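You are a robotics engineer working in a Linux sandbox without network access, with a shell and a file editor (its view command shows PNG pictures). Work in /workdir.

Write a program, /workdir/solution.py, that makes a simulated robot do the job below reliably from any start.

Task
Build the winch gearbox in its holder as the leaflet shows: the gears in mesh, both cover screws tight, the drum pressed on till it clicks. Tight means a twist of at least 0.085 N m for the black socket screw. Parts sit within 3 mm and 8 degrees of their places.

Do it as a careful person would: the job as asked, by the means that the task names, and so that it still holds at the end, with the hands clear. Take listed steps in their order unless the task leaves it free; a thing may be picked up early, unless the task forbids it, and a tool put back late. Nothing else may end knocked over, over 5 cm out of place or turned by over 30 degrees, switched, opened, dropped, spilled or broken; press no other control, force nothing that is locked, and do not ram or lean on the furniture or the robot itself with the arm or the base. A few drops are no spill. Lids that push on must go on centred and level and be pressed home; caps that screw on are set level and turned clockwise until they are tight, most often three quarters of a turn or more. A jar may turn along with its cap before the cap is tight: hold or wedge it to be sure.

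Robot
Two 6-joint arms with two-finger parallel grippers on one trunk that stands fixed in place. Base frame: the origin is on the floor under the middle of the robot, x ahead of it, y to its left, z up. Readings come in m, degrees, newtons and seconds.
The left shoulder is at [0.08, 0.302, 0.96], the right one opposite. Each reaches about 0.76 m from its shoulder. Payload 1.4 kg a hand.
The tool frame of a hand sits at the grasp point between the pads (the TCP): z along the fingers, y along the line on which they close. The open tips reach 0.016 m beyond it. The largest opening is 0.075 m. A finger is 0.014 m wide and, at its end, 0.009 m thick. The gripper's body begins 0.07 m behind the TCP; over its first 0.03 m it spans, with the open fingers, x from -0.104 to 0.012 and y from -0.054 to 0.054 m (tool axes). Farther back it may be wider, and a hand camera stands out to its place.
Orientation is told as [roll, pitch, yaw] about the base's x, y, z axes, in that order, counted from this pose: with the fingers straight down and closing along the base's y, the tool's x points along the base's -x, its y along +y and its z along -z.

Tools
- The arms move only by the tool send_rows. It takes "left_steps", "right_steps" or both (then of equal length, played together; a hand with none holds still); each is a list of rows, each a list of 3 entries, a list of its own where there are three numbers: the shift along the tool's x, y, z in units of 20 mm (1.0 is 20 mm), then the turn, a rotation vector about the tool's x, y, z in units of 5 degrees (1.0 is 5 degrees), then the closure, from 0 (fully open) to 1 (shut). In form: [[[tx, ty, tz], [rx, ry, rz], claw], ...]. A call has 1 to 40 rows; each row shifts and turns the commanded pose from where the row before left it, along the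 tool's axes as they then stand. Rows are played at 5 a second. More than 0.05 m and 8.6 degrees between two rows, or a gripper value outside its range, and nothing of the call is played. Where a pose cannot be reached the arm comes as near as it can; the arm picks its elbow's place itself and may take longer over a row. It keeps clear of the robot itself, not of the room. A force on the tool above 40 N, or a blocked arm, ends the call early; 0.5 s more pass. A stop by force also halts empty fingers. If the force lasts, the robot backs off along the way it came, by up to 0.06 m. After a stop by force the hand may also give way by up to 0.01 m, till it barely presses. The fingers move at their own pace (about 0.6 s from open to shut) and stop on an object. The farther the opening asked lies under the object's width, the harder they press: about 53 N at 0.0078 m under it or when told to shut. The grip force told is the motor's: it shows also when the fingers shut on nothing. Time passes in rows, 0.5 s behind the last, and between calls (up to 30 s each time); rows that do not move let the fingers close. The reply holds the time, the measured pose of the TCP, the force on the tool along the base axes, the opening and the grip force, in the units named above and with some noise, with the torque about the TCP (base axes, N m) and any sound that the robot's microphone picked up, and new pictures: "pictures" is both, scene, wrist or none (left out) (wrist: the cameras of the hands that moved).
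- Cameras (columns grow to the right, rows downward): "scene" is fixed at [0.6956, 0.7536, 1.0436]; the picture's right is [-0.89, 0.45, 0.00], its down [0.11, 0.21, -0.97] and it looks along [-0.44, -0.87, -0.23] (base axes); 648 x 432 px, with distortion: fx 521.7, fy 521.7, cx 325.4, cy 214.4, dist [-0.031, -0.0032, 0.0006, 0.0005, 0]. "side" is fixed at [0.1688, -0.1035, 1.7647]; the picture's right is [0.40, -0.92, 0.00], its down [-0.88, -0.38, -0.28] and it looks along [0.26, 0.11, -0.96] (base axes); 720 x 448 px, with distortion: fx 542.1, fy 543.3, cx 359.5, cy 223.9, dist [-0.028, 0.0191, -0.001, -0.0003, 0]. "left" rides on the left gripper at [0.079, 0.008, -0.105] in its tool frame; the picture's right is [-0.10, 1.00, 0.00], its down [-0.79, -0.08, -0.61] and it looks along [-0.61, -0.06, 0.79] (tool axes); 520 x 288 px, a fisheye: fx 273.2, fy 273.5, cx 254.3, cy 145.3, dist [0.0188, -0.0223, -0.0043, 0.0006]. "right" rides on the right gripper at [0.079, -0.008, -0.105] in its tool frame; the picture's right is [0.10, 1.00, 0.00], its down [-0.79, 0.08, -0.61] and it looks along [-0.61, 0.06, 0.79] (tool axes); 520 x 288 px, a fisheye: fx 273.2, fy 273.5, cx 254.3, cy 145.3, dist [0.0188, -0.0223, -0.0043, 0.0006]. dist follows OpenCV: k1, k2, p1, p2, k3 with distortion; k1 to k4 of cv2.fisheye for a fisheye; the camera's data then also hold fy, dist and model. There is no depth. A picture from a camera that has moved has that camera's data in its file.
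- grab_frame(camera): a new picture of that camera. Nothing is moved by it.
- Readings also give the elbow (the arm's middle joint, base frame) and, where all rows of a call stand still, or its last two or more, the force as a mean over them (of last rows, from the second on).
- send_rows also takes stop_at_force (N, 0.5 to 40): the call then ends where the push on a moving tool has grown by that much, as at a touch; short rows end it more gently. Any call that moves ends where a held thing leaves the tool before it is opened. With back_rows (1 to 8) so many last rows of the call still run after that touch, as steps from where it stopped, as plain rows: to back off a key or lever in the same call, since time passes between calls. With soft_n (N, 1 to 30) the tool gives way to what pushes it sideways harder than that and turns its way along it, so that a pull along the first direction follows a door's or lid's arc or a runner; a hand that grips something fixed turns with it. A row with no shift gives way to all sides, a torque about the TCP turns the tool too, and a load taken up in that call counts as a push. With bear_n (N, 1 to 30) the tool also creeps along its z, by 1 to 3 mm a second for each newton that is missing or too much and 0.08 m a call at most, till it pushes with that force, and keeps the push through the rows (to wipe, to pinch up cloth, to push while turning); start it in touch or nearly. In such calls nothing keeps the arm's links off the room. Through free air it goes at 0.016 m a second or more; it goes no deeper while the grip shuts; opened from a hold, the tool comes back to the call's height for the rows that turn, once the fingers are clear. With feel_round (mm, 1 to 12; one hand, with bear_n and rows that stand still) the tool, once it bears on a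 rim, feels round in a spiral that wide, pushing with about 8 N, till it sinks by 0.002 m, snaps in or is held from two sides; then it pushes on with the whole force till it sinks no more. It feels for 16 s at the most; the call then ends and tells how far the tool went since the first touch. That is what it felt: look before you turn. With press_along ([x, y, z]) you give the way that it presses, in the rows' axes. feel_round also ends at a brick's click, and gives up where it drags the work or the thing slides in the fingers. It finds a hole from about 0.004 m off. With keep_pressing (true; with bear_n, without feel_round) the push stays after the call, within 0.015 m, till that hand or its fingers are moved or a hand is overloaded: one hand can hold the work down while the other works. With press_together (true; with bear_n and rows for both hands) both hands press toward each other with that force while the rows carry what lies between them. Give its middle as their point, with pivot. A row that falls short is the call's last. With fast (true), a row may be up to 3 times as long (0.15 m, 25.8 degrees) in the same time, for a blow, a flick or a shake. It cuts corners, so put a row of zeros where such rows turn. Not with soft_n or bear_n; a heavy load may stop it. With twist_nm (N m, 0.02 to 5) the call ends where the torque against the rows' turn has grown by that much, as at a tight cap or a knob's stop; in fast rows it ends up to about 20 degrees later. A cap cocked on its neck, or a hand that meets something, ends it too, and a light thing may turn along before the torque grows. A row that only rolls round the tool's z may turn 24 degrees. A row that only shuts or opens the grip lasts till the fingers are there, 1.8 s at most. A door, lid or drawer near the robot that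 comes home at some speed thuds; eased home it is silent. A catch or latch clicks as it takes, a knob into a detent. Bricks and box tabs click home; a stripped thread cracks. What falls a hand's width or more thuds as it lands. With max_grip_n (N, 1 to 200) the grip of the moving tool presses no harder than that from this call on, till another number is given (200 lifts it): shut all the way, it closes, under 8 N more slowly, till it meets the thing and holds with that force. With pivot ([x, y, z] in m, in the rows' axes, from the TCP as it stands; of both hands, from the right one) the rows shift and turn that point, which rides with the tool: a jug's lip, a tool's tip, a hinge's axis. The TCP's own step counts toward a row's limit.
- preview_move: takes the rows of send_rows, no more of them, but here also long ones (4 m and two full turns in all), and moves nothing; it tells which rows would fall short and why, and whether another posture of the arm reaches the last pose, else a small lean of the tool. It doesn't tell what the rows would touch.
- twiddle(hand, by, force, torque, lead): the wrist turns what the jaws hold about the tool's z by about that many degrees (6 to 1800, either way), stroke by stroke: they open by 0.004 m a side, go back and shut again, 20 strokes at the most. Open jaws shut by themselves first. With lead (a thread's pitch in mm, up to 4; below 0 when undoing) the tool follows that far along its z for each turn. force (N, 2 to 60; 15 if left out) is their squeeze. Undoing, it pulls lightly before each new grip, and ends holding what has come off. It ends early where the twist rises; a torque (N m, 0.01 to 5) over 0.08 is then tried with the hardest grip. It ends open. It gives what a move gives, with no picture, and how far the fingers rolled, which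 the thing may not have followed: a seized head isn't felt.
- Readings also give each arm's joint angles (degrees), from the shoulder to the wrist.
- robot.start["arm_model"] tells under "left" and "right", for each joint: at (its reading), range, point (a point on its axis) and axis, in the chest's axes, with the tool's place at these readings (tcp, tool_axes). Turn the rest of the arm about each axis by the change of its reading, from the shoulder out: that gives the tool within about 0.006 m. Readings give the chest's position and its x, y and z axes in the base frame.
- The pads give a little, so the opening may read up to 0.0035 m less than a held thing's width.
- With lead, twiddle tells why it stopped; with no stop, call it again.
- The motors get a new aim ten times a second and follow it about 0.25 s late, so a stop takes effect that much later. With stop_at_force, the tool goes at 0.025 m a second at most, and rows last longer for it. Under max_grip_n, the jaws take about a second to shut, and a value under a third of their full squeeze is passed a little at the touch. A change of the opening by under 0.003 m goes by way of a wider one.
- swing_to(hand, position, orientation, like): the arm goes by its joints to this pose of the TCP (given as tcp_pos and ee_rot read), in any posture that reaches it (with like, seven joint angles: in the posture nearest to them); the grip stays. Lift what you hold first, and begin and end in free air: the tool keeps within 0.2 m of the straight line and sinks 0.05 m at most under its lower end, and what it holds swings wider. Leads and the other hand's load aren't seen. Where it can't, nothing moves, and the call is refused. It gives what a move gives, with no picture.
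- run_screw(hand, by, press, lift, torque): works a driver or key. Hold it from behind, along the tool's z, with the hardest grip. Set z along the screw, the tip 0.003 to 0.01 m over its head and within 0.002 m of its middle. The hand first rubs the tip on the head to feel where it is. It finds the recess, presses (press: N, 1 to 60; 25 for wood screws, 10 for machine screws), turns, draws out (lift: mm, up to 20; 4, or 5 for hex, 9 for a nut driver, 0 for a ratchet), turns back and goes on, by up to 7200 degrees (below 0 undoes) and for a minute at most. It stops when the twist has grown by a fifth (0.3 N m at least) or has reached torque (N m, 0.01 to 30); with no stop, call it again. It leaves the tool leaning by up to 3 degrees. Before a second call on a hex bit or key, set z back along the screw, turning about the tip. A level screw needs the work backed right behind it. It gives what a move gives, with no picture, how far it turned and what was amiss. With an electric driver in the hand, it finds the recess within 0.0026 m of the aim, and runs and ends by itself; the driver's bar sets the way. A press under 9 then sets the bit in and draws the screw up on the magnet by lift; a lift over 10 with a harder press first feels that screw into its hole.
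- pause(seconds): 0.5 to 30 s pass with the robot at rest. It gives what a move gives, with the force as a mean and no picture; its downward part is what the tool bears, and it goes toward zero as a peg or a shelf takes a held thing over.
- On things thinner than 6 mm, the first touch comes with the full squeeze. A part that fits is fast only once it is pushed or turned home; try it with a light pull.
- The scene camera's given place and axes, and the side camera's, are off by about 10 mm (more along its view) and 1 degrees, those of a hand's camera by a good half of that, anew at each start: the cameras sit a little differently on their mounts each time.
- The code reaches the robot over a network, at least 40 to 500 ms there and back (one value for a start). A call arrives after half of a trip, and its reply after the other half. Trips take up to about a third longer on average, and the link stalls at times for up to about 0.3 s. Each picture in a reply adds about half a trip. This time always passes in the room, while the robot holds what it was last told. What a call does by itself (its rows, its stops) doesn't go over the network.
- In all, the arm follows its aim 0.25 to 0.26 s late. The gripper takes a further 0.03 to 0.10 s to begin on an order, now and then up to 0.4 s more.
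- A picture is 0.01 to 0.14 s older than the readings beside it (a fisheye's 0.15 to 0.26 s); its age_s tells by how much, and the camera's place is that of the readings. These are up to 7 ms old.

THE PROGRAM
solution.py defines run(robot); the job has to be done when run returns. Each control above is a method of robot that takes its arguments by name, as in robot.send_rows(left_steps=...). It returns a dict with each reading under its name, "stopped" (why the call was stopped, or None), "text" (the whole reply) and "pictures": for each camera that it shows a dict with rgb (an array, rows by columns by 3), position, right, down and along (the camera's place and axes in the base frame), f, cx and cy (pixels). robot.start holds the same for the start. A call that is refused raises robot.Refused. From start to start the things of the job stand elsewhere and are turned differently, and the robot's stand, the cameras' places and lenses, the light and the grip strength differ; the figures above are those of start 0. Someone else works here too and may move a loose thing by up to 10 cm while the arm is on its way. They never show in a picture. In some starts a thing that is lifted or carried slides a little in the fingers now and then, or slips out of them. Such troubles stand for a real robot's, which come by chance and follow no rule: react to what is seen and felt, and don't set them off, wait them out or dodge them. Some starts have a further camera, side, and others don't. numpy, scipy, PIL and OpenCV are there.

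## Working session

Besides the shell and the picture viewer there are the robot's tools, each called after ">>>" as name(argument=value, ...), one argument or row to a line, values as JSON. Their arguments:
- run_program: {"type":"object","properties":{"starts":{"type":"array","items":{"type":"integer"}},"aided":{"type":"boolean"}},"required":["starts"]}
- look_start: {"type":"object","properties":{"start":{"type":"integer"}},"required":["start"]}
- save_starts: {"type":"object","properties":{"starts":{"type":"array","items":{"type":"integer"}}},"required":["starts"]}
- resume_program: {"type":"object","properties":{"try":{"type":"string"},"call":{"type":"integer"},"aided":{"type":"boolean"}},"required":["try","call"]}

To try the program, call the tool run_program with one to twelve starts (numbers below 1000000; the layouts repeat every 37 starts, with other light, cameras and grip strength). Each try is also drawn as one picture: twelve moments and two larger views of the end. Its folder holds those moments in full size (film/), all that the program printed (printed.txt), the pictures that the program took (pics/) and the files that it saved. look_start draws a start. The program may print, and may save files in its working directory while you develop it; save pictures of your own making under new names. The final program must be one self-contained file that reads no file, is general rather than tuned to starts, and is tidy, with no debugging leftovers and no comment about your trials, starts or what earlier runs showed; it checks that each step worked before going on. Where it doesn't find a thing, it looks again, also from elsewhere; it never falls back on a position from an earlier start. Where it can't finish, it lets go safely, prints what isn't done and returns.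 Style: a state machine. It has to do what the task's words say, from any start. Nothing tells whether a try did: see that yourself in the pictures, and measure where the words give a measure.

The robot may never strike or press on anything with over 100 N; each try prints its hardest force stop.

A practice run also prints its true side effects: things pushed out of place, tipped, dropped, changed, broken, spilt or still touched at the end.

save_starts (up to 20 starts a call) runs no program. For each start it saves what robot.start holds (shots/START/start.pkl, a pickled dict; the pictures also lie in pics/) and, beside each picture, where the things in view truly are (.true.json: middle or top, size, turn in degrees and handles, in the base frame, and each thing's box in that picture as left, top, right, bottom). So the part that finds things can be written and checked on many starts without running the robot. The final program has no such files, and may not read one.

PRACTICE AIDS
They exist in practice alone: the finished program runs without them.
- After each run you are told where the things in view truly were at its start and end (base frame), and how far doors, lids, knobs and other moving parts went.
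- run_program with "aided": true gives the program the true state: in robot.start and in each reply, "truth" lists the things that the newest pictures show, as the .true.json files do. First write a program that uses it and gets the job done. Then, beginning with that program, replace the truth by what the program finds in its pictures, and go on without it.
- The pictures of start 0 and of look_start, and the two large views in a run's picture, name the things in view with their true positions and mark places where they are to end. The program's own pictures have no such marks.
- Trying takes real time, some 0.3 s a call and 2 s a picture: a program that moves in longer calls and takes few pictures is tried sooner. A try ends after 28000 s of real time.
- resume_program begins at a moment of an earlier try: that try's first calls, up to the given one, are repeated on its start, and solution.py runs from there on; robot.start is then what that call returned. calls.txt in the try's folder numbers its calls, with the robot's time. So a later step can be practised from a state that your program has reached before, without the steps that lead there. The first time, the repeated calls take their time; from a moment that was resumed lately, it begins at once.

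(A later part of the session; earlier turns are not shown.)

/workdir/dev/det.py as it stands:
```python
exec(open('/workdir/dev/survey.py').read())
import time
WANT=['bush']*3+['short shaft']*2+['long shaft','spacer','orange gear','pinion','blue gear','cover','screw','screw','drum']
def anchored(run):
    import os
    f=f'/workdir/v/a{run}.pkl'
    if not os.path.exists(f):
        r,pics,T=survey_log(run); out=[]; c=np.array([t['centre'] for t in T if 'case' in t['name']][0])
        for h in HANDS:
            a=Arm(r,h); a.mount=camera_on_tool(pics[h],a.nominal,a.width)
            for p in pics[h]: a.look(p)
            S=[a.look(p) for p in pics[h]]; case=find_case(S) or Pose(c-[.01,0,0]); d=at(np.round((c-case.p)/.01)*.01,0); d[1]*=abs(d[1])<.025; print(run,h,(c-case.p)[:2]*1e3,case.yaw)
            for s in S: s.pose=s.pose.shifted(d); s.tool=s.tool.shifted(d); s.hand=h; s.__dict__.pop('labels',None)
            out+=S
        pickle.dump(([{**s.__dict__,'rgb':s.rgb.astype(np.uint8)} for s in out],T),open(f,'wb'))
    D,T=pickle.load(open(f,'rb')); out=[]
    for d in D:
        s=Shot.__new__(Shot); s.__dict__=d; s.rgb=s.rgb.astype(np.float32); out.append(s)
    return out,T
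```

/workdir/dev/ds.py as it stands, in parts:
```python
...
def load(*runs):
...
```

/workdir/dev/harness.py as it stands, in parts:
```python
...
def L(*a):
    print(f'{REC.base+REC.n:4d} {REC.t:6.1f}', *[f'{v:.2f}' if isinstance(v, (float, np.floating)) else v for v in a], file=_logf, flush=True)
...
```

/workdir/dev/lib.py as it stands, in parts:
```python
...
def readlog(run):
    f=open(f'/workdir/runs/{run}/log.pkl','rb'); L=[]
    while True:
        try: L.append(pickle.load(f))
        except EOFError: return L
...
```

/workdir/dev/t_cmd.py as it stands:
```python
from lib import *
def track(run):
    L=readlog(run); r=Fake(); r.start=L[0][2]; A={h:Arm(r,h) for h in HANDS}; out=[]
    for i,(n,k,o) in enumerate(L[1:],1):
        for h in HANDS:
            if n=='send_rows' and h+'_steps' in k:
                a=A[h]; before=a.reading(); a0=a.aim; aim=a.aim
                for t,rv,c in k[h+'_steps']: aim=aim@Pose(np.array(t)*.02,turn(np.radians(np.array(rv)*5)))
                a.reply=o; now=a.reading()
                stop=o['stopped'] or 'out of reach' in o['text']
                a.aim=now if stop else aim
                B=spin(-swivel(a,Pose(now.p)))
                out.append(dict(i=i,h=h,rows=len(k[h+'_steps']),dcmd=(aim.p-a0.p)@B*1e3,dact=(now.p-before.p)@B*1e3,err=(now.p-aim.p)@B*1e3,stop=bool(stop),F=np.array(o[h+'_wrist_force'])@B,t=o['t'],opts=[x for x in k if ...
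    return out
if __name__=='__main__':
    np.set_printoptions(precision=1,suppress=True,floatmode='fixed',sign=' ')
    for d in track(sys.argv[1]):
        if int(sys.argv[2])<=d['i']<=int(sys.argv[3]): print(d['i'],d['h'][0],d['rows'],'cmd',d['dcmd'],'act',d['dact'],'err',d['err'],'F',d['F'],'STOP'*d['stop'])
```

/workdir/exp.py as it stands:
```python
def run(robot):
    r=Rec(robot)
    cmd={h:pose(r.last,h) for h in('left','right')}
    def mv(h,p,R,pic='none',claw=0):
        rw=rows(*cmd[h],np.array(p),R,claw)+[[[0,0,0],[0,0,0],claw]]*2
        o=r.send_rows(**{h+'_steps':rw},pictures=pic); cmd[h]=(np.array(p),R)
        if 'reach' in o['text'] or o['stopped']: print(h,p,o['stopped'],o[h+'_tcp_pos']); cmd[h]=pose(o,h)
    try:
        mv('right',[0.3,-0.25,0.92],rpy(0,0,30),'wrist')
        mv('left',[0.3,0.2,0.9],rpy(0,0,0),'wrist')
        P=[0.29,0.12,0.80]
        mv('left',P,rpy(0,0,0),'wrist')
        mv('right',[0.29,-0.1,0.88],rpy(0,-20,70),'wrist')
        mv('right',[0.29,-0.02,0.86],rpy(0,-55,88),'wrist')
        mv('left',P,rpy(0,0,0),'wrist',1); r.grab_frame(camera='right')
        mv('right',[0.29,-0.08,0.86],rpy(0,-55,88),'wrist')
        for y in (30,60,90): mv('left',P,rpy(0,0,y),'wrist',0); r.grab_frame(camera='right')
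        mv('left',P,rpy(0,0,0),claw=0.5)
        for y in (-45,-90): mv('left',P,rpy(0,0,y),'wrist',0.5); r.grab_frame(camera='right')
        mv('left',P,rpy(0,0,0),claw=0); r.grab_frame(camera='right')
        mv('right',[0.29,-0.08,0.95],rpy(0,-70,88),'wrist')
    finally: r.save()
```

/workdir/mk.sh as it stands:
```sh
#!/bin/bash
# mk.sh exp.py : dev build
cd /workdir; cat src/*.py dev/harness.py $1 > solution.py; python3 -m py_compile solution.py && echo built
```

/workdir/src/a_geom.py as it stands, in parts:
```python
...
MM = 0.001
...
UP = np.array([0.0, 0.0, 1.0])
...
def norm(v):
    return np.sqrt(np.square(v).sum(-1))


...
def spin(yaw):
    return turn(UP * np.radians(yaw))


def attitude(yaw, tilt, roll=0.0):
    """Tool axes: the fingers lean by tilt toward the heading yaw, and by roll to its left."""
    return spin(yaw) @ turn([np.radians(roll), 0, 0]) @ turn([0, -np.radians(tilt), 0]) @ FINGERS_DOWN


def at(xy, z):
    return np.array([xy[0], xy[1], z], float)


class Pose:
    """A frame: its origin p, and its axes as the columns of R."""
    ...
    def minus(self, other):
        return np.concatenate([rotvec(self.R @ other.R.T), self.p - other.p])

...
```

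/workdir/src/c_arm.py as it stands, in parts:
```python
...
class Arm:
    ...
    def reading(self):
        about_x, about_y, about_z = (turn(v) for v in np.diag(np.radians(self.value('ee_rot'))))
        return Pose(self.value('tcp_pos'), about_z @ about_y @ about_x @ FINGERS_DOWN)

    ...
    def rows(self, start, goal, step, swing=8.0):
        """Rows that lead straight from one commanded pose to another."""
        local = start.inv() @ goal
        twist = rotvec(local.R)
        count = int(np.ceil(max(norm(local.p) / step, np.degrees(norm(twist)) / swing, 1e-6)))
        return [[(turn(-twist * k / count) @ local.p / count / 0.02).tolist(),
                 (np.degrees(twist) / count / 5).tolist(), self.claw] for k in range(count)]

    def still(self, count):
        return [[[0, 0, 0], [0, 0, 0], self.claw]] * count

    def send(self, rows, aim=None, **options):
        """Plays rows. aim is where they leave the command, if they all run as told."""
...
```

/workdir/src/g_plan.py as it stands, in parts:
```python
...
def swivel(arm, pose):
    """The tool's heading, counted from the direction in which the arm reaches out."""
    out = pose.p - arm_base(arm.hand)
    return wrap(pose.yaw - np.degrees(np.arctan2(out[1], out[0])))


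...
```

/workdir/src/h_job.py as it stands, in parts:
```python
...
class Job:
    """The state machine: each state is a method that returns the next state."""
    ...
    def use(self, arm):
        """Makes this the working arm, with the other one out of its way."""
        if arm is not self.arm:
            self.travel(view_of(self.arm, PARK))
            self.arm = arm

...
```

View /workdir/v/m.png

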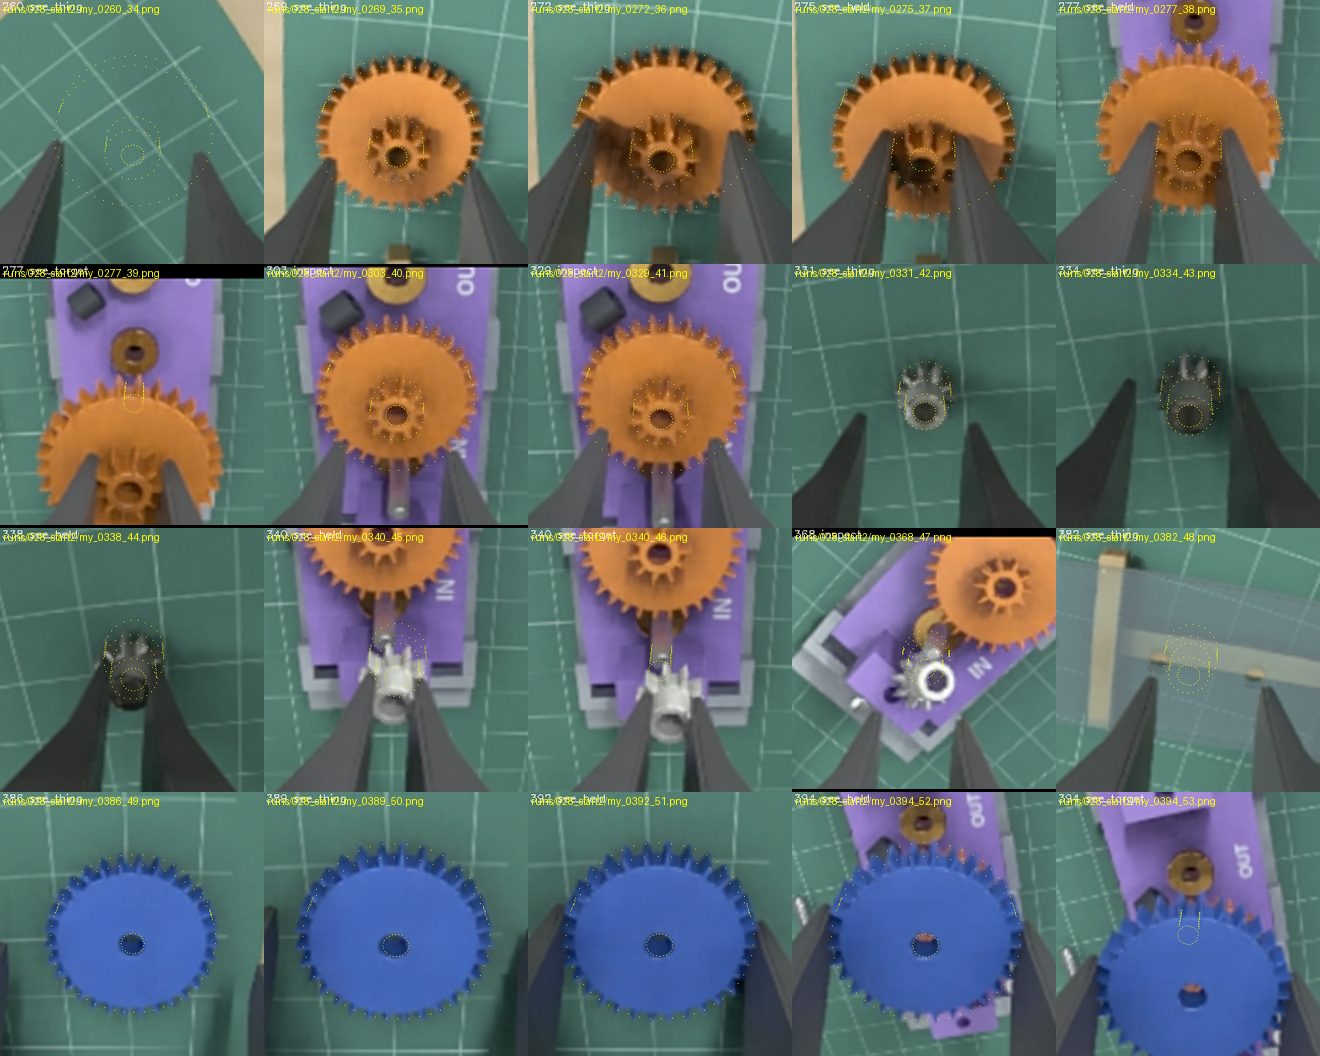

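```bash
cd /workdir/dev && cat > t_cmd2.py <<'E'
from t_cmd import *
np.set_printoptions(precision=1,suppress=True,floatmode='fixed',sign=' ')
for run in ('028_start2','028_start29'):
    T=track(run); L=readlog(run)
    for a,d in zip(T,T[1:]):
        k=L[d['i']][1][d['h']+'_steps']
        if d['rows']==2 and norm(d['dcmd'])<1e-6 and k[0][2]==1: print(d['i'],'prev rows',a['rows'],'cmd',a['dcmd'],'act',a['dact'],'F',a['F'],' close act',d['dact'],'F',d['F'], round(d['t']-a['t'],1))
E
python3 t_cmd2.py
```

```text
44 prev rows 1 cmd [ 0.1 -0.6  0.7] act [ 0.1 -0.9  0.1] F [ 2.3 -0.4 -0.6]  close act [-0.4  0.7  0.1] F [ 1.3 -1.1 -0.2] 1.3
65 prev rows 1 cmd [ 0.5 -0.1  0.5] act [ 0.2 -0.0  0.0] F [-1.3 -0.2 -1.1]  close act [ 0.9 -0.7  0.1] F [ 1.7  1.7 -0.2] 1.3
85 prev rows 1 cmd [ 1.1  0.2  0.7] act [ 0.7  0.6  0.5] F [-0.8 -0.6 -0.7]  close act [ 1.8 -0.7  0.9] F [-0.1  1.0 -0.8] 1.7
104 prev rows 1 cmd [ 0.4 -0.3  2.5] act [ 0.2  0.3  2.1] F [ 7.4  0.8 -2.0]  close act [ 2.8 -0.1  4.2] F [-4.8 -1.0  0.3] 1.3
126 prev rows 1 cmd [ 1.8  0.5  3.9] act [ 1.9  0.8  4.5] F [-2.0 -0.1 -0.5]  close act [-0.3 -0.2  0.2] F [ 2.8  0.1  0.1] 1.3
156 prev rows 1 cmd [ 0.5 -0.3  2.1] act [ 0.6 -0.5  0.4] F [-0.5  0.9 -0.8]  close act [ 0.9  0.2  3.8] F [-5.4  0.2 -0.9] 1.3
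195 prev rows 1 cmd [ 0.1  0.5  0.5] act [ 1.4  0.8  0.2] F [-6.7  0.3 -0.3]  close act [ 0.5 -0.1  0.5] F [-0.8  0.2  1.7] 1.3
233 prev rows 1 cmd [-0.5  0.5 -0.3] act [ 0.1  0.5  0.3] F [ 0.6  1.1  0.9]  close act [-0.9  0.2 -1.8] F [ 7.4 -0.3  0.8] 1.3
250 prev rows 1 cmd [ 0.5  0.2  0.6] act [ 1.4  0.7  0.7] F [-2.0 -0.6  1.5]  close act [ 1.1 -0.1  0.6] F [-2.5 -0.3  1.3] 1.3
274 prev rows 1 cmd [ 0.8  0.3 -0.1] act [ 1.0  0.2 -0.6] F [-2.6  0.1  0.6]  close act [ 0.3  0.5 -0.2] F [-2.3 -0.4  2.2] 1.3
308 prev rows 1 cmd [ 0.3 -0.2  0.5] act [ 1.6  0.1  0.8] F [-1.7  0.1  0.1]  close act [-0.0  0.7  0.1] F [ 1.6 -0.1  0.6] 1.3
337 prev rows 1 cmd [ 1.3  0.4  2.0] act [ 3.1  0.2  3.7] F [-4.2  0.0  0.7]  close act [ 0.1 -0.0  0.0] F [ 0.0 -0.5  0.8] 1.3
373 prev rows 1 cmd [ 0.3  0.9 -1.6] act [-0.3  0.0  0.0] F [-1.9 -0.4 10.5]  close act [ 0.5 -1.6  0.2] F [  0.7   0.5  10.5] 1.1
391 prev rows 1 cmd [ 0.0 -0.8 -0.5] act [-0.2 -1.0 -0.6] F [-0.9  1.5  1.9]  close act [ 0.5  0.3  0.1] F [-0.8  0.4  1.3] 1.3
422 prev rows 1 cmd [-0.7 -0.8 -1.5] act [-1.4 -1.0 -2.0] F [ 1.3 -0.2  0.7]  close act [ 0.5 -0.2 -0.7] F [-1.9 -0.3  1.8] 1.8
456 prev rows 1 cmd [-0.5  0.1 -0.4] act [-0.2  0.1  0.0] F [ 0.7 -0.3  1.2]  close act [-0.1  0.0 -0.1] F [-0.8 -0.4  1.4] 1.3
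43 prev rows 1 cmd [-0.1  0.5  0.5] act [-0.3  0.7 -0.1] F [ 3.8 -0.5  0.0]  close act [ 0.1 -0.8  0.5] F [ 5.7  0.4  0.0] 1.3
73 prev rows 1 cmd [ 0.3 -0.1 -1.1] act [-0.2 -0.1 -1.2] F [-4.6  0.8  1.1]  close act [ 0.3  0.1 -0.8] F [ 5.4 -0.7  0.6] 1.8
105 prev rows 1 cmd [-0.4  0.5 -0.1] act [-1.6  0.4 -1.0] F [ 0.6  0.1  0.1]  close act [ 1.0  0.0  0.5] F [-0.3 -0.2  0.9] 1.3
147 prev rows 1 cmd [-0.4  0.9 -0.8] act [-0.4  0.8 -0.5] F [-4.6 -0.8  0.5]  close act [-0.9 -1.3 -0.2] F [-5.1 -0.0  1.2] 1.3
165 prev rows 1 cmd [ 0.6  0.2  0.8] act [ 1.0  0.1  0.5] F [-1.6  0.5 -0.3]  close act [ 0.0  0.1  0.0] F [-1.0  0.0 -0.1] 1.3
193 prev rows 1 cmd [ 0.1  0.1  1.0] act [ 0.5 -0.1  0.6] F [ 1.4 -1.0 -0.7]  close act [-0.6 -0.4 -0.5] F [-2.2  0.5  0.2] 1.3
221 prev rows 1 cmd [ 0.4  1.2  0.2] act [ 0.7  1.4  0.1] F [-5.0 -0.7  0.2]  close act [-0.9 -0.8 -1.0] F [ 2.4 -0.2 -0.2] 1.2
247 prev rows 1 cmd [-0.1  0.6  0.7] act [-0.0  0.3 -0.1] F [ 2.5  0.1 -1.2]  close act [-0.3  0.5  0.0] F [ 2.8 -0.5  1.1] 1.3
298 prev rows 1 cmd [ 0.6 -0.5  0.5] act [ 2.1 -0.2  0.5] F [ 0.3  0.3  1.0]  close act [ 0.5  0.1  0.2] F [ 0.4 -1.0 -0.1] 1.2
314 prev rows 1 cmd [ 0.0  0.2  0.6] act [-0.3  0.4  0.1] F [ 3.5  0.5 -1.4]  close act [ 0.6  0.1  0.4] F [-1.8  0.2  0.9] 1.3
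355 prev rows 1 cmd [ 0.2 -0.1  0.7] act [-0.6 -1.0  0.1] F [-1.8  0.5  0.1]  close act [ 1.7  0.7  0.7] F [ 0.8  0.3  0.5] 1.3
374 prev rows 1 cmd [ 0.9  0.1 -0.1] act [ 1.4  0.2  0.4] F [ 1.6  0.2 -0.1]  close act [ 0.7 -1.0 -0.3] F [-1.0 -0.9  1.5] 2.2
392 prev rows 1 cmd [ 0.2  0.1  0.8] act [ 1.5 -0.0  0.5] F [-5.7 -0.9 -0.4]  close act [ 0.2 -0.1 -0.2] F [ 1.2 -0.8  1.5] 1.5
```

```bash
cd /workdir
cat > ex/e19.py <<'E'
def dev_main(robot):
    job = Job(robot); A = job.arms; rng = np.random.default_rng(1); out = []
    for a in A: a.mount = a.nominal; a.correction.terms[:] = 0
    job.use(A[0]); a = A[0]
    def go(p, step, tag, settle=0, **k):
        goal = Pose(p, a.aim.R); a.send(a.rows(a.aim, goal, step) + a.still(settle), goal, **k); rec(tag)
    def rec(tag):
        B = spin(-swivel(a, Pose(a.aim.p))); out.append((site, tag, REC.t, (a.reading().p - a.aim.p) @ B * 1e3, a.force @ B, np.degrees(a.reading().minus(a.aim)[:3]) @ B))
    for site, (x, y, yaw) in enumerate([(.33, 0, -84), (.46, -.03, -20), (.30, .10, 10)]):
        P = np.array([x, y, .87]); goal = Pose(P + UP * .03, attitude(yaw, 0)); a.send(a.rows(a.aim, goal, .03), goal); rec('arrive')
        for k in range(2):
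            go(P, .005, 'down30')
            for j in range(6): a.reply = robot.pause(seconds=.5); rec(f'wait{j}')
            go(P + UP * .03, .01, 'up30')
        go(P, .005, 'down30')
        for name, h, step, st, opt in (('A', .008, .0015, 0, dict(stop_at_force=12)), ('B', .004, .001, 0, dict(stop_at_force=12)), ('C', .008, .0015, 4, dict(stop_at_force=12)), ('D', .012, .004, 0, dict(stop_at_force=12))):
            for k in range(7):
                q = P + at(rng.uniform(-1, 1, 2) * MM, 0)
                go(q + UP * h, .004, name + 'up', st); go(q, step, name + 'down', **opt)
    pickle.dump(out, open('out.pkl', 'wb'))
E
./mk.sh ex/e19.py
```

```text
built
```

>>> run_program(
  starts=[2,29],
)

```text
start 2: the program ran to its end; ended at 354 s after 223 calls; force stops 0; side effects: none; picture: runs/029_start2/film.png
truly, at the start (base frame, m): bronze bush middle [0.338, 0.13, 0.747], turned -169.0 degrees; short steel shaft middle [0.509, 0.165, 0.769], turned -92.0 degrees; bronze bush middle [0.467, 0.236, 0.747], turned -67.0 degrees; short steel shaft middle [0.508, 0.131, 0.769], turned -92.0 degrees; bronze bush middle [0.222, 0.121, 0.747], turned 121.0 degrees; long steel shaft middle [0.507, 0.097, 0.777], turned -92.0 degrees; black spacer middle [0.336, 0.177, 0.744], turned 119.0 degrees; orange double gear middle [0.251, -0.262, 0.749], turned 27.0 degrees; white pinion middle [0.286, 0.139, 0.749], turned -178.0 degrees; blue output gear middle [0.249, -0.152, 0.744], turned 162.0 degrees; clear gearbox cover middle [0.408, -0.228, 0.753], turned -83.0 degrees; black socket screw middle [0.221, -0.075, 0.748], turned -142.0 degrees; black socket screw middle [0.333, 0.096, 0.748], turned 176.0 degrees; red winch drum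 middle [0.534, -0.214, 0.751], turned 121.0 degrees; purple gearbox case middle [0.33, -0.05, 0.763], turned -90.0 degrees; address label middle [0.446, 0.34, 0.815], turned -90.0 degrees
truly, at the end (base frame, m): bronze bush middle [0.338, 0.13, 0.747], turned -169.0 degrees; short steel shaft middle [0.509, 0.165, 0.769], turned -92.0 degrees; bronze bush middle [0.467, 0.236, 0.747], turned -67.0 degrees; short steel shaft middle [0.508, 0.131, 0.769], turned -92.0 degrees; bronze bush middle [0.222, 0.121, 0.747], turned 121.0 degrees; long steel shaft middle [0.507, 0.097, 0.777], turned -92.0 degrees; black spacer middle [0.336, 0.177, 0.744], turned 119.0 degrees; orange double gear middle [0.251, -0.262, 0.749], turned 27.0 degrees; white pinion middle [0.286, 0.139, 0.749], turned -178.0 degrees; blue output gear middle [0.249, -0.152, 0.744], turned 162.0 degrees; clear gearbox cover middle [0.408, -0.228, 0.753], turned -83.0 degrees; black socket screw middle [0.221, -0.075, 0.748], turned -142.0 degrees; black socket screw middle [0.333, 0.096, 0.748], turned 176.0 degrees; red winch drum middle [0.534, -0.214, 0.751], turned 121.0 degrees; purple gearbox case middle [0.33, -0.05, 0.763], turned -90.0 degrees; red-handled hex key middle [0.503, -0.005, 0.789], turned -92.0 degrees

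start 29: the program ran to its end; ended at 329 s after 223 calls; force stops 0; side effects: none; picture: runs/029_start29/film.png
truly, at the start (base frame, m): bronze bush middle [0.477, 0.018, 0.747], turned 180.0 degrees; short steel shaft middle [0.556, 0.154, 0.769], turned -90.0 degrees; bronze bush middle [0.249, -0.124, 0.747], turned -145.0 degrees; short steel shaft middle [0.555, 0.12, 0.769], turned -90.0 degrees; bronze bush middle [0.435, 0.283, 0.747], turned -115.0 degrees; long steel shaft middle [0.555, 0.086, 0.777], turned -90.0 degrees; black spacer middle [0.253, 0.269, 0.744], turned -53.0 degrees; orange double gear middle [0.331, 0.147, 0.749], turned -96.0 degrees; white pinion middle [0.499, 0.167, 0.749], turned -164.0 degrees; blue output gear middle [0.239, 0.005, 0.744], turned -77.0 degrees; clear gearbox cover middle [0.425, -0.155, 0.753], turned -90.0 degrees; black socket screw middle [0.255, 0.111, 0.748], turned 110.0 degrees; black socket screw middle [0.264, -0.09, 0.748], turned -109.0 degrees; red winch drum middle [0.416, 0.032, 0.751], turned -58.0 degrees; purple gearbox case middle [0.33, 0.0, 0.763], turned -90.0 degrees; cover rest middle [0.425, -0.152, 0.745], turned -90.0 degrees
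truly, at the end (base frame, m): bronze bush middle [0.477, 0.018, 0.747], turned 180.0 degrees; short steel shaft middle [0.556, 0.154, 0.769], turned -90.0 degrees; bronze bush middle [0.249, -0.124, 0.747], turned -145.0 degrees; short steel shaft middle [0.555, 0.12, 0.769], turned -90.0 degrees; bronze bush middle [0.435, 0.283, 0.747], turned -115.0 degrees; long steel shaft middle [0.555, 0.086, 0.777], turned -90.0 degrees; black spacer middle [0.253, 0.269, 0.744], turned -53.0 degrees; orange double gear middle [0.331, 0.147, 0.749], turned -96.0 degrees; white pinion middle [0.499, 0.167, 0.749], turned -164.0 degrees; blue output gear middle [0.239, 0.005, 0.744], turned -77.0 degrees; clear gearbox cover middle [0.425, -0.155, 0.753], turned -90.0 degrees; black socket screw middle [0.255, 0.111, 0.748], turned 110.0 degrees; black socket screw middle [0.264, -0.09, 0.748], turned -109.0 degrees; red winch drum middle [0.416, 0.032, 0.751], turned -58.0 degrees; purple gearbox case middle [0.33, 0.0, 0.763], turned -90.0 degrees; drilled parts block middle [0.555, 0.071, 0.752], turned -90.0 degrees
```

```bash
cd /workdir && python3 - <<'E'
import pickle,numpy as np
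np.set_printoptions(precision=1,suppress=True,floatmode='fixed',sign=' ',linewidth=200)
for run in ('029_start2','029_start29'):
    o=pickle.load(open(f'runs/{run}/out.pkl','rb'))
    for s in range(3):
        w=[r for r in o if r[0]==s and (r[1].startswith('wait') or r[1]=='down30')][:14]
        print(run,s,'rad',np.array([r[3][0] for r in w]),'\n            z    ',np.array([r[3][2] for r in w]))
        for n in 'ABCD':
            e=np.array([r[3] for r in o if r[0]==s and r[1]==n+'down']); u=np.array([r[3] for r in o if r[0]==s and r[1]==n+'up'])
            print('   ',n,'down mean',e.mean(0),'sd',e.std(0),'  up mean',u.mean(0),'sd',u.std(0))
E
```

```text
029_start2 0 rad [-0.3 -0.7 -0.9 -0.9 -1.0 -1.0 -1.0  0.1 -0.2 -0.3 -0.3 -0.3 -0.4 -0.5] 
            z     [ 1.5  1.0  0.8  0.8  0.7  0.7  0.6  1.4  0.7  0.6  0.6  0.5  0.5  0.4]
    A down mean [-0.9 -0.1  1.6] sd [ 0.4  0.3  0.7]   up mean [ 0.5 -0.1 -1.0] sd [ 0.5  0.4  1.0]
    B down mean [-1.2 -0.1  2.6] sd [ 0.7  0.3  0.7]   up mean [-0.5  0.3  0.7] sd [ 0.4  0.3  0.6]
    C down mean [-1.1  0.2  3.9] sd [ 0.4  0.3  0.9]   up mean [ 0.1  0.0  1.5] sd [ 0.5  0.5  1.2]
    D down mean [-1.1 -0.1  5.1] sd [ 0.5  0.4  0.7]   up mean [-0.3 -0.3  2.0] sd [ 0.5  0.4  0.7]
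029_start2 1 rad [ 0.0  0.0  0.1  0.1  0.1  0.2  0.2  0.0  0.3  0.3  0.4  0.4  0.4  0.4] 
            z     [ 0.0  0.0  0.0  0.0  0.0  0.0 -0.1  0.0  0.3  0.3  0.4  0.4  0.4  0.4]
    A down mean [-2.4 -0.6  3.5] sd [ 1.6  0.5  2.0]   up mean [ 1.7 -0.7  5.3] sd [ 2.7  0.7  2.5]
    B down mean [-4.0 -0.6  3.1] sd [ 0.7  0.3  0.6]   up mean [-1.1 -0.6  6.0] sd [ 0.6  0.3  0.4]
    C down mean [-4.7 -0.9  3.2] sd [ 0.5  0.5  0.6]   up mean [-2.2 -0.7  5.2] sd [ 0.7  0.5  0.8]
    D down mean [-5.4 -1.6  3.0] sd [ 0.4  0.4  0.9]   up mean [-2.5 -1.4  5.6] sd [ 0.7  0.3  0.4]
029_start2 2 rad [-3.7 -3.8 -3.9 -3.9 -3.9 -4.0 -4.0 -3.6 -3.6 -3.6 -3.8 -4.2 -4.3 -4.3] 
            z     [ 4.5  4.5  4.4  4.4  4.3  4.3  4.3  4.6  4.6  4.6  4.5  4.2  3.8  3.8]
    A down mean [-3.8 -0.5  5.5] sd [ 0.4  0.3  0.6]   up mean [-3.4 -0.4  2.2] sd [ 0.4  0.4  0.4]
    B down mean [-3.9 -0.7  5.9] sd [ 0.5  0.4  0.5]   up mean [-3.3 -0.8  3.9] sd [ 0.2  0.3  0.4]
    C down mean [-4.5 -0.7  7.0] sd [ 0.5  0.4  0.7]   up mean [-4.1 -0.6  4.5] sd [ 0.4  0.3  0.8]
    D down mean [-4.4 -0.4  8.2] sd [ 0.6  0.4  0.4]   up mean [-4.2 -0.7  5.3] sd [ 0.2  0.4  0.4]
029_start29 0 rad [-0.1 -0.3 -0.4 -0.5 -0.5 -0.7 -0.7 -0.8 -0.8 -1.0 -1.0 -1.0 -1.0 -1.0] 
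            z     [ 1.9  1.6  1.5  1.4  1.4  1.4  1.4  1.0  1.0  1.0  0.9  0.9  0.8  0.7]
    A down mean [-0.7 -0.1  1.9] sd [ 0.6  0.2  0.8]   up mean [ 0.0 -0.1 -0.7] sd [ 0.4  0.3  0.9]
    B down mean [-0.5 -0.2  3.0] sd [ 0.3  0.2  0.4]   up mean [-0.2 -0.2  0.9] sd [ 0.4  0.4  0.8]
    C down mean [-0.8 -0.2  4.1] sd [ 0.3  0.3  0.8]   up mean [-0.1 -0.2  1.4] sd [ 0.4  0.6  1.2]
    D down mean [-0.7 -0.4  5.2] sd [ 0.6  0.3  0.7]   up mean [-0.5 -0.4  2.2] sd [ 0.6  0.3  0.9]
029_start29 1 rad [ 0.0  0.0  0.0  0.0 -0.1 -0.1 -0.1  0.0  0.0 -0.1 -0.1 -0.1 -0.1 -0.1] 
            z     [ 0.0 -0.1 -0.1 -0.2 -0.2 -0.3 -0.3  0.0 -0.1 -0.1 -0.2 -0.2 -0.3 -0.4]
    A down mean [ 0.0  0.0  0.0] sd [ 0.0  0.0  0.0]   up mean [ 0.0  0.0  0.0] sd [ 0.0  0.0  0.0]
    B down mean [ 0.0  0.0  0.0] sd [ 0.0  0.0  0.0]   up mean [ 0.0  0.0  0.0] sd [ 0.0  0.0  0.0]
    C down mean [-1.1  0.0  0.1] sd [ 2.6  0.1  0.3]   up mean [ 0.0  0.0  0.0] sd [ 0.0  0.0  0.0]
    D down mean [-0.6  0.1  0.5] sd [ 1.4  0.3  1.1]   up mean [ 0.0  0.0  0.0] sd [ 0.0  0.0  0.0]
029_start29 2 rad [-3.1 -3.1 -3.3 -3.3 -3.3 -3.4 -3.4 -2.7 -2.7 -2.8 -2.9 -2.9 -3.0 -3.0] 
            z     [ 2.2  2.2  2.2  2.1  2.1  2.0  2.0  2.5  2.4  2.4  2.3  2.3  2.3  2.2]
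    A down mean [-2.9  1.1  2.8] sd [ 0.3  0.3  0.6]   up mean [-2.6  1.0  0.1] sd [ 0.4  0.1  0.6]
    B down mean [-3.5  0.7  3.3] sd [ 0.5  0.3  0.2]   up mean [-3.1  0.9  1.2] sd [ 0.5  0.3  0.4]
    C down mean [-3.4  1.0  5.1] sd [ 0.5  0.3  0.8]   up mean [-3.2  1.2  2.4] sd [ 0.4  0.2  0.8]
    D down mean [-3.1  0.9  5.7] sd [ 0.4  0.3  0.3]   up mean [-3.3  1.3  3.5] sd [ 0.4  0.4  0.3]
```

```bash
cd /workdir
cat dev/t_det.py dev/survey.py; ls v/*.pkl | tr '\n' ' '
```

```text
exec(open('/workdir/dev/det.py').read())
ims=[];cr=[]
for run in [r for r in RUNS if '25' not in r]:
    S,T=anchored(run); t0=time.time(); B=Bench(); B.case=find_case(S); B.read(S,WANT)
    tt=lambda k:[t for t in T if k in t['name']]
    o=f'{run[9:]} {time.time()-t0:.0f}s'
    for n,p in (('parts block',B.block),('gearbox cover',B.rest)):
        for t in tt(n)[:1]: o+=f' {n[-5:]} {np.round((p.p-t["centre"])[:2]*1e3,1)} {wrap(p.yaw-t["yaw"]-90):.1f}' if p else f' NO {n}'
    for th in B.loose:
        d,t=min(((norm((th.middle-t['centre'])[:2]),t) for t in T if 'centre' in t),key=lambda x:x[0])
        if th.kind!='cover' and (KINDS.get(t['name'])!=th.kind or d>.006 or th.lying):
            o+=f' | {th.kind} {int(th.lying)*'lying'} is {t["name"][-12:]} {d*1e3:.0f} {th.score:.2f}'
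            s=nearest_views(S,th.middle[None])[0]; c=s.project(th.middle); cr.append(overlay(s,[(th.pose@th.shape.outline(th.pose.inv()@s.pose.p)[0][::3],(255,255,0))],zoom=3,box=(c[0]-25,c[1]-25,c[0]+25,c[1]+25)))
    for k in set(WANT):
        if len(B.of_kind(k))<WANT.count(k): o+=' MISSING '+k
    print(o); print('     ',{k:[round(float(r.score),2) for r in B.of_kind(k)] for k in ('bush','spacer','screw','pinion')})
    h=B.relief().layers[1][::-2,::-2]; ims.append(np.dstack([np.clip(h.astype(float)**.5*16,0,255)]*3).astype(np.uint8)+np.uint8(B.mat[::-1,::-1,None]*(h[...,None]==0)*[0,60,0]))
sv('/tmp/a.png',cv2.resize(tile([i[:400] for i in ims],4),None,fx=.55,fy=.55,interpolation=cv2.INTER_AREA)); cr and sv('/tmp/b.png',tile(cr,8))
exec(open('/workdir/dev/lib.py').read())
import json
def layout(s):
    out=[]
    for f in glob.glob(f'/workdir/shots/{s%37}/pics/*.true.json'):
        for t in json.load(open(f))['things']:
            if not any(o['name']==t['name'] and o['centre']==t['centre'] for o in out): out.append(t)
    return out
def survey_log(run):
    L=readlog(run); r=Fake(); r.start=L[0][2]; pics={h:[] for h in HANDS}; T=layout(int(run.split('start')[1]))
    for n,k,o in L[1:31]:
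        if n=='grab_frame': pics[k['camera']].append(o['pictures'][k['camera']])
        for t in o.get('truth',[]):
            if not any(u['name']==t['name'] and norm(np.subtract(u['centre'],t['centre']))<.004 for u in T): T.append(t)
    return r,pics,T
RUNS=sorted(f.split('/')[-1] for f in glob.glob('/workdir/runs/022_*'))
def located(run):
    """shots with the grid frame moved onto the truth"""
    import os
    f=f'/workdir/v/{run}.pkl'
    if os.path.exists(f):
        D,T=pickle.load(open(f,'rb')); out=[]
        for d in D:
            s=Shot.__new__(Shot); s.__dict__=d; s.rgb=s.rgb.astype(np.float32); out.append(s)
        return out,T
    r,pics,T=survey_log(run); out=[]; c=np.array([t['centre'] for t in T if 'case' in t['name']][0])
    for h in HANDS:
        a=Arm(r,h); a.mount=camera_on_tool(pics[h],a.nominal,a.width)
        for p in pics[h]: a.look(p)
        S=[a.look(p) for p in pics[h]]
        best=max(((align(s,case_outline,Pose(at(c,TABLE)),freedom((0,0,.5),(9,9,.1)),2.6)) for s in S[:2] if s.located),key=lambda x:x[1])
        d=at(np.round((c-best[0].p)/.01)*.01,0); print(run,h,(c-best[0].p)[:2]*1e3,round(best[1],2))
        for s in S: s.pose=s.pose.shifted(d); s.tool=s.tool.shifted(d); s.hand=h
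        out+=S
    pickle.dump(([{**s.__dict__,'rgb':s.rgb.astype(np.uint8)} for s in out],T),open(f,'wb'))
    return out,T
KINDS={'bronze bush':'bush','short steel shaft':'short shaft','long steel shaft':'long shaft','black spacer':'spacer','orange double gear':'orange gear','white pinion':'pinion','blue output gear':'blue gear','black socket screw':'screw','red winch drum':'drum'}
def boxpts(c,size,yaw): return Pose(c,spin(yaw))@(np.array([[x,y,z] for x in(-.5,.5) for y in(-.5,.5) for z in(-.5,.5)])*size)
PAL=np.array([(0,110,60),(215,190,150),(170,120,40),(120,190,230),(255,255,255),(120,120,120),(0,0,0),(255,240,0),(255,120,0),(255,0,0),(0,0,255),(170,60,220)],np.uint8)
_loc=located
def located(run):
    S,T=_loc(run)
    for s in S: s.mat_colour=np.array([62.,104,92])
    return S,T
v/022_start13.pkl v/022_start17.pkl v/022_start18.pkl v/022_start21.pkl v/022_start23.pkl v/022_start25.pkl v/022_start27.pkl v/022_start30.pkl v/022_start35.pkl v/022_start4.pkl v/022_start7.pkl v/022_start9.pkl v/S0.pkl v/a022_start13.pkl v/a022_start17.pkl v/a022_start18.pkl v/a022_start21.pkl v/a022_start23.pkl v/a022_start25.pkl v/a022_start27.pkl v/a022_start30.pkl v/a022_start35.pkl v/a022_start4.pkl v/a022_start7.pkl v/a022_start9.pkl v/col.pkl v/ds_027_start2.pkl v/ds_028_start2.pkl v/ds_028_start29.pkl 
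```

```bash
cd /workdir && wc -l src/*.py dev/jobdev.py ex/e18.py
```

```text
  118 src/a_geom.py
  285 src/b_shot.py
  243 src/c_arm.py
  201 src/d_shapes.py
   86 src/e_relief.py
  316 src/f_bench.py
  220 src/g_plan.py
  401 src/h_job.py
   63 dev/jobdev.py
   21 ex/e18.py
 1954 total
```

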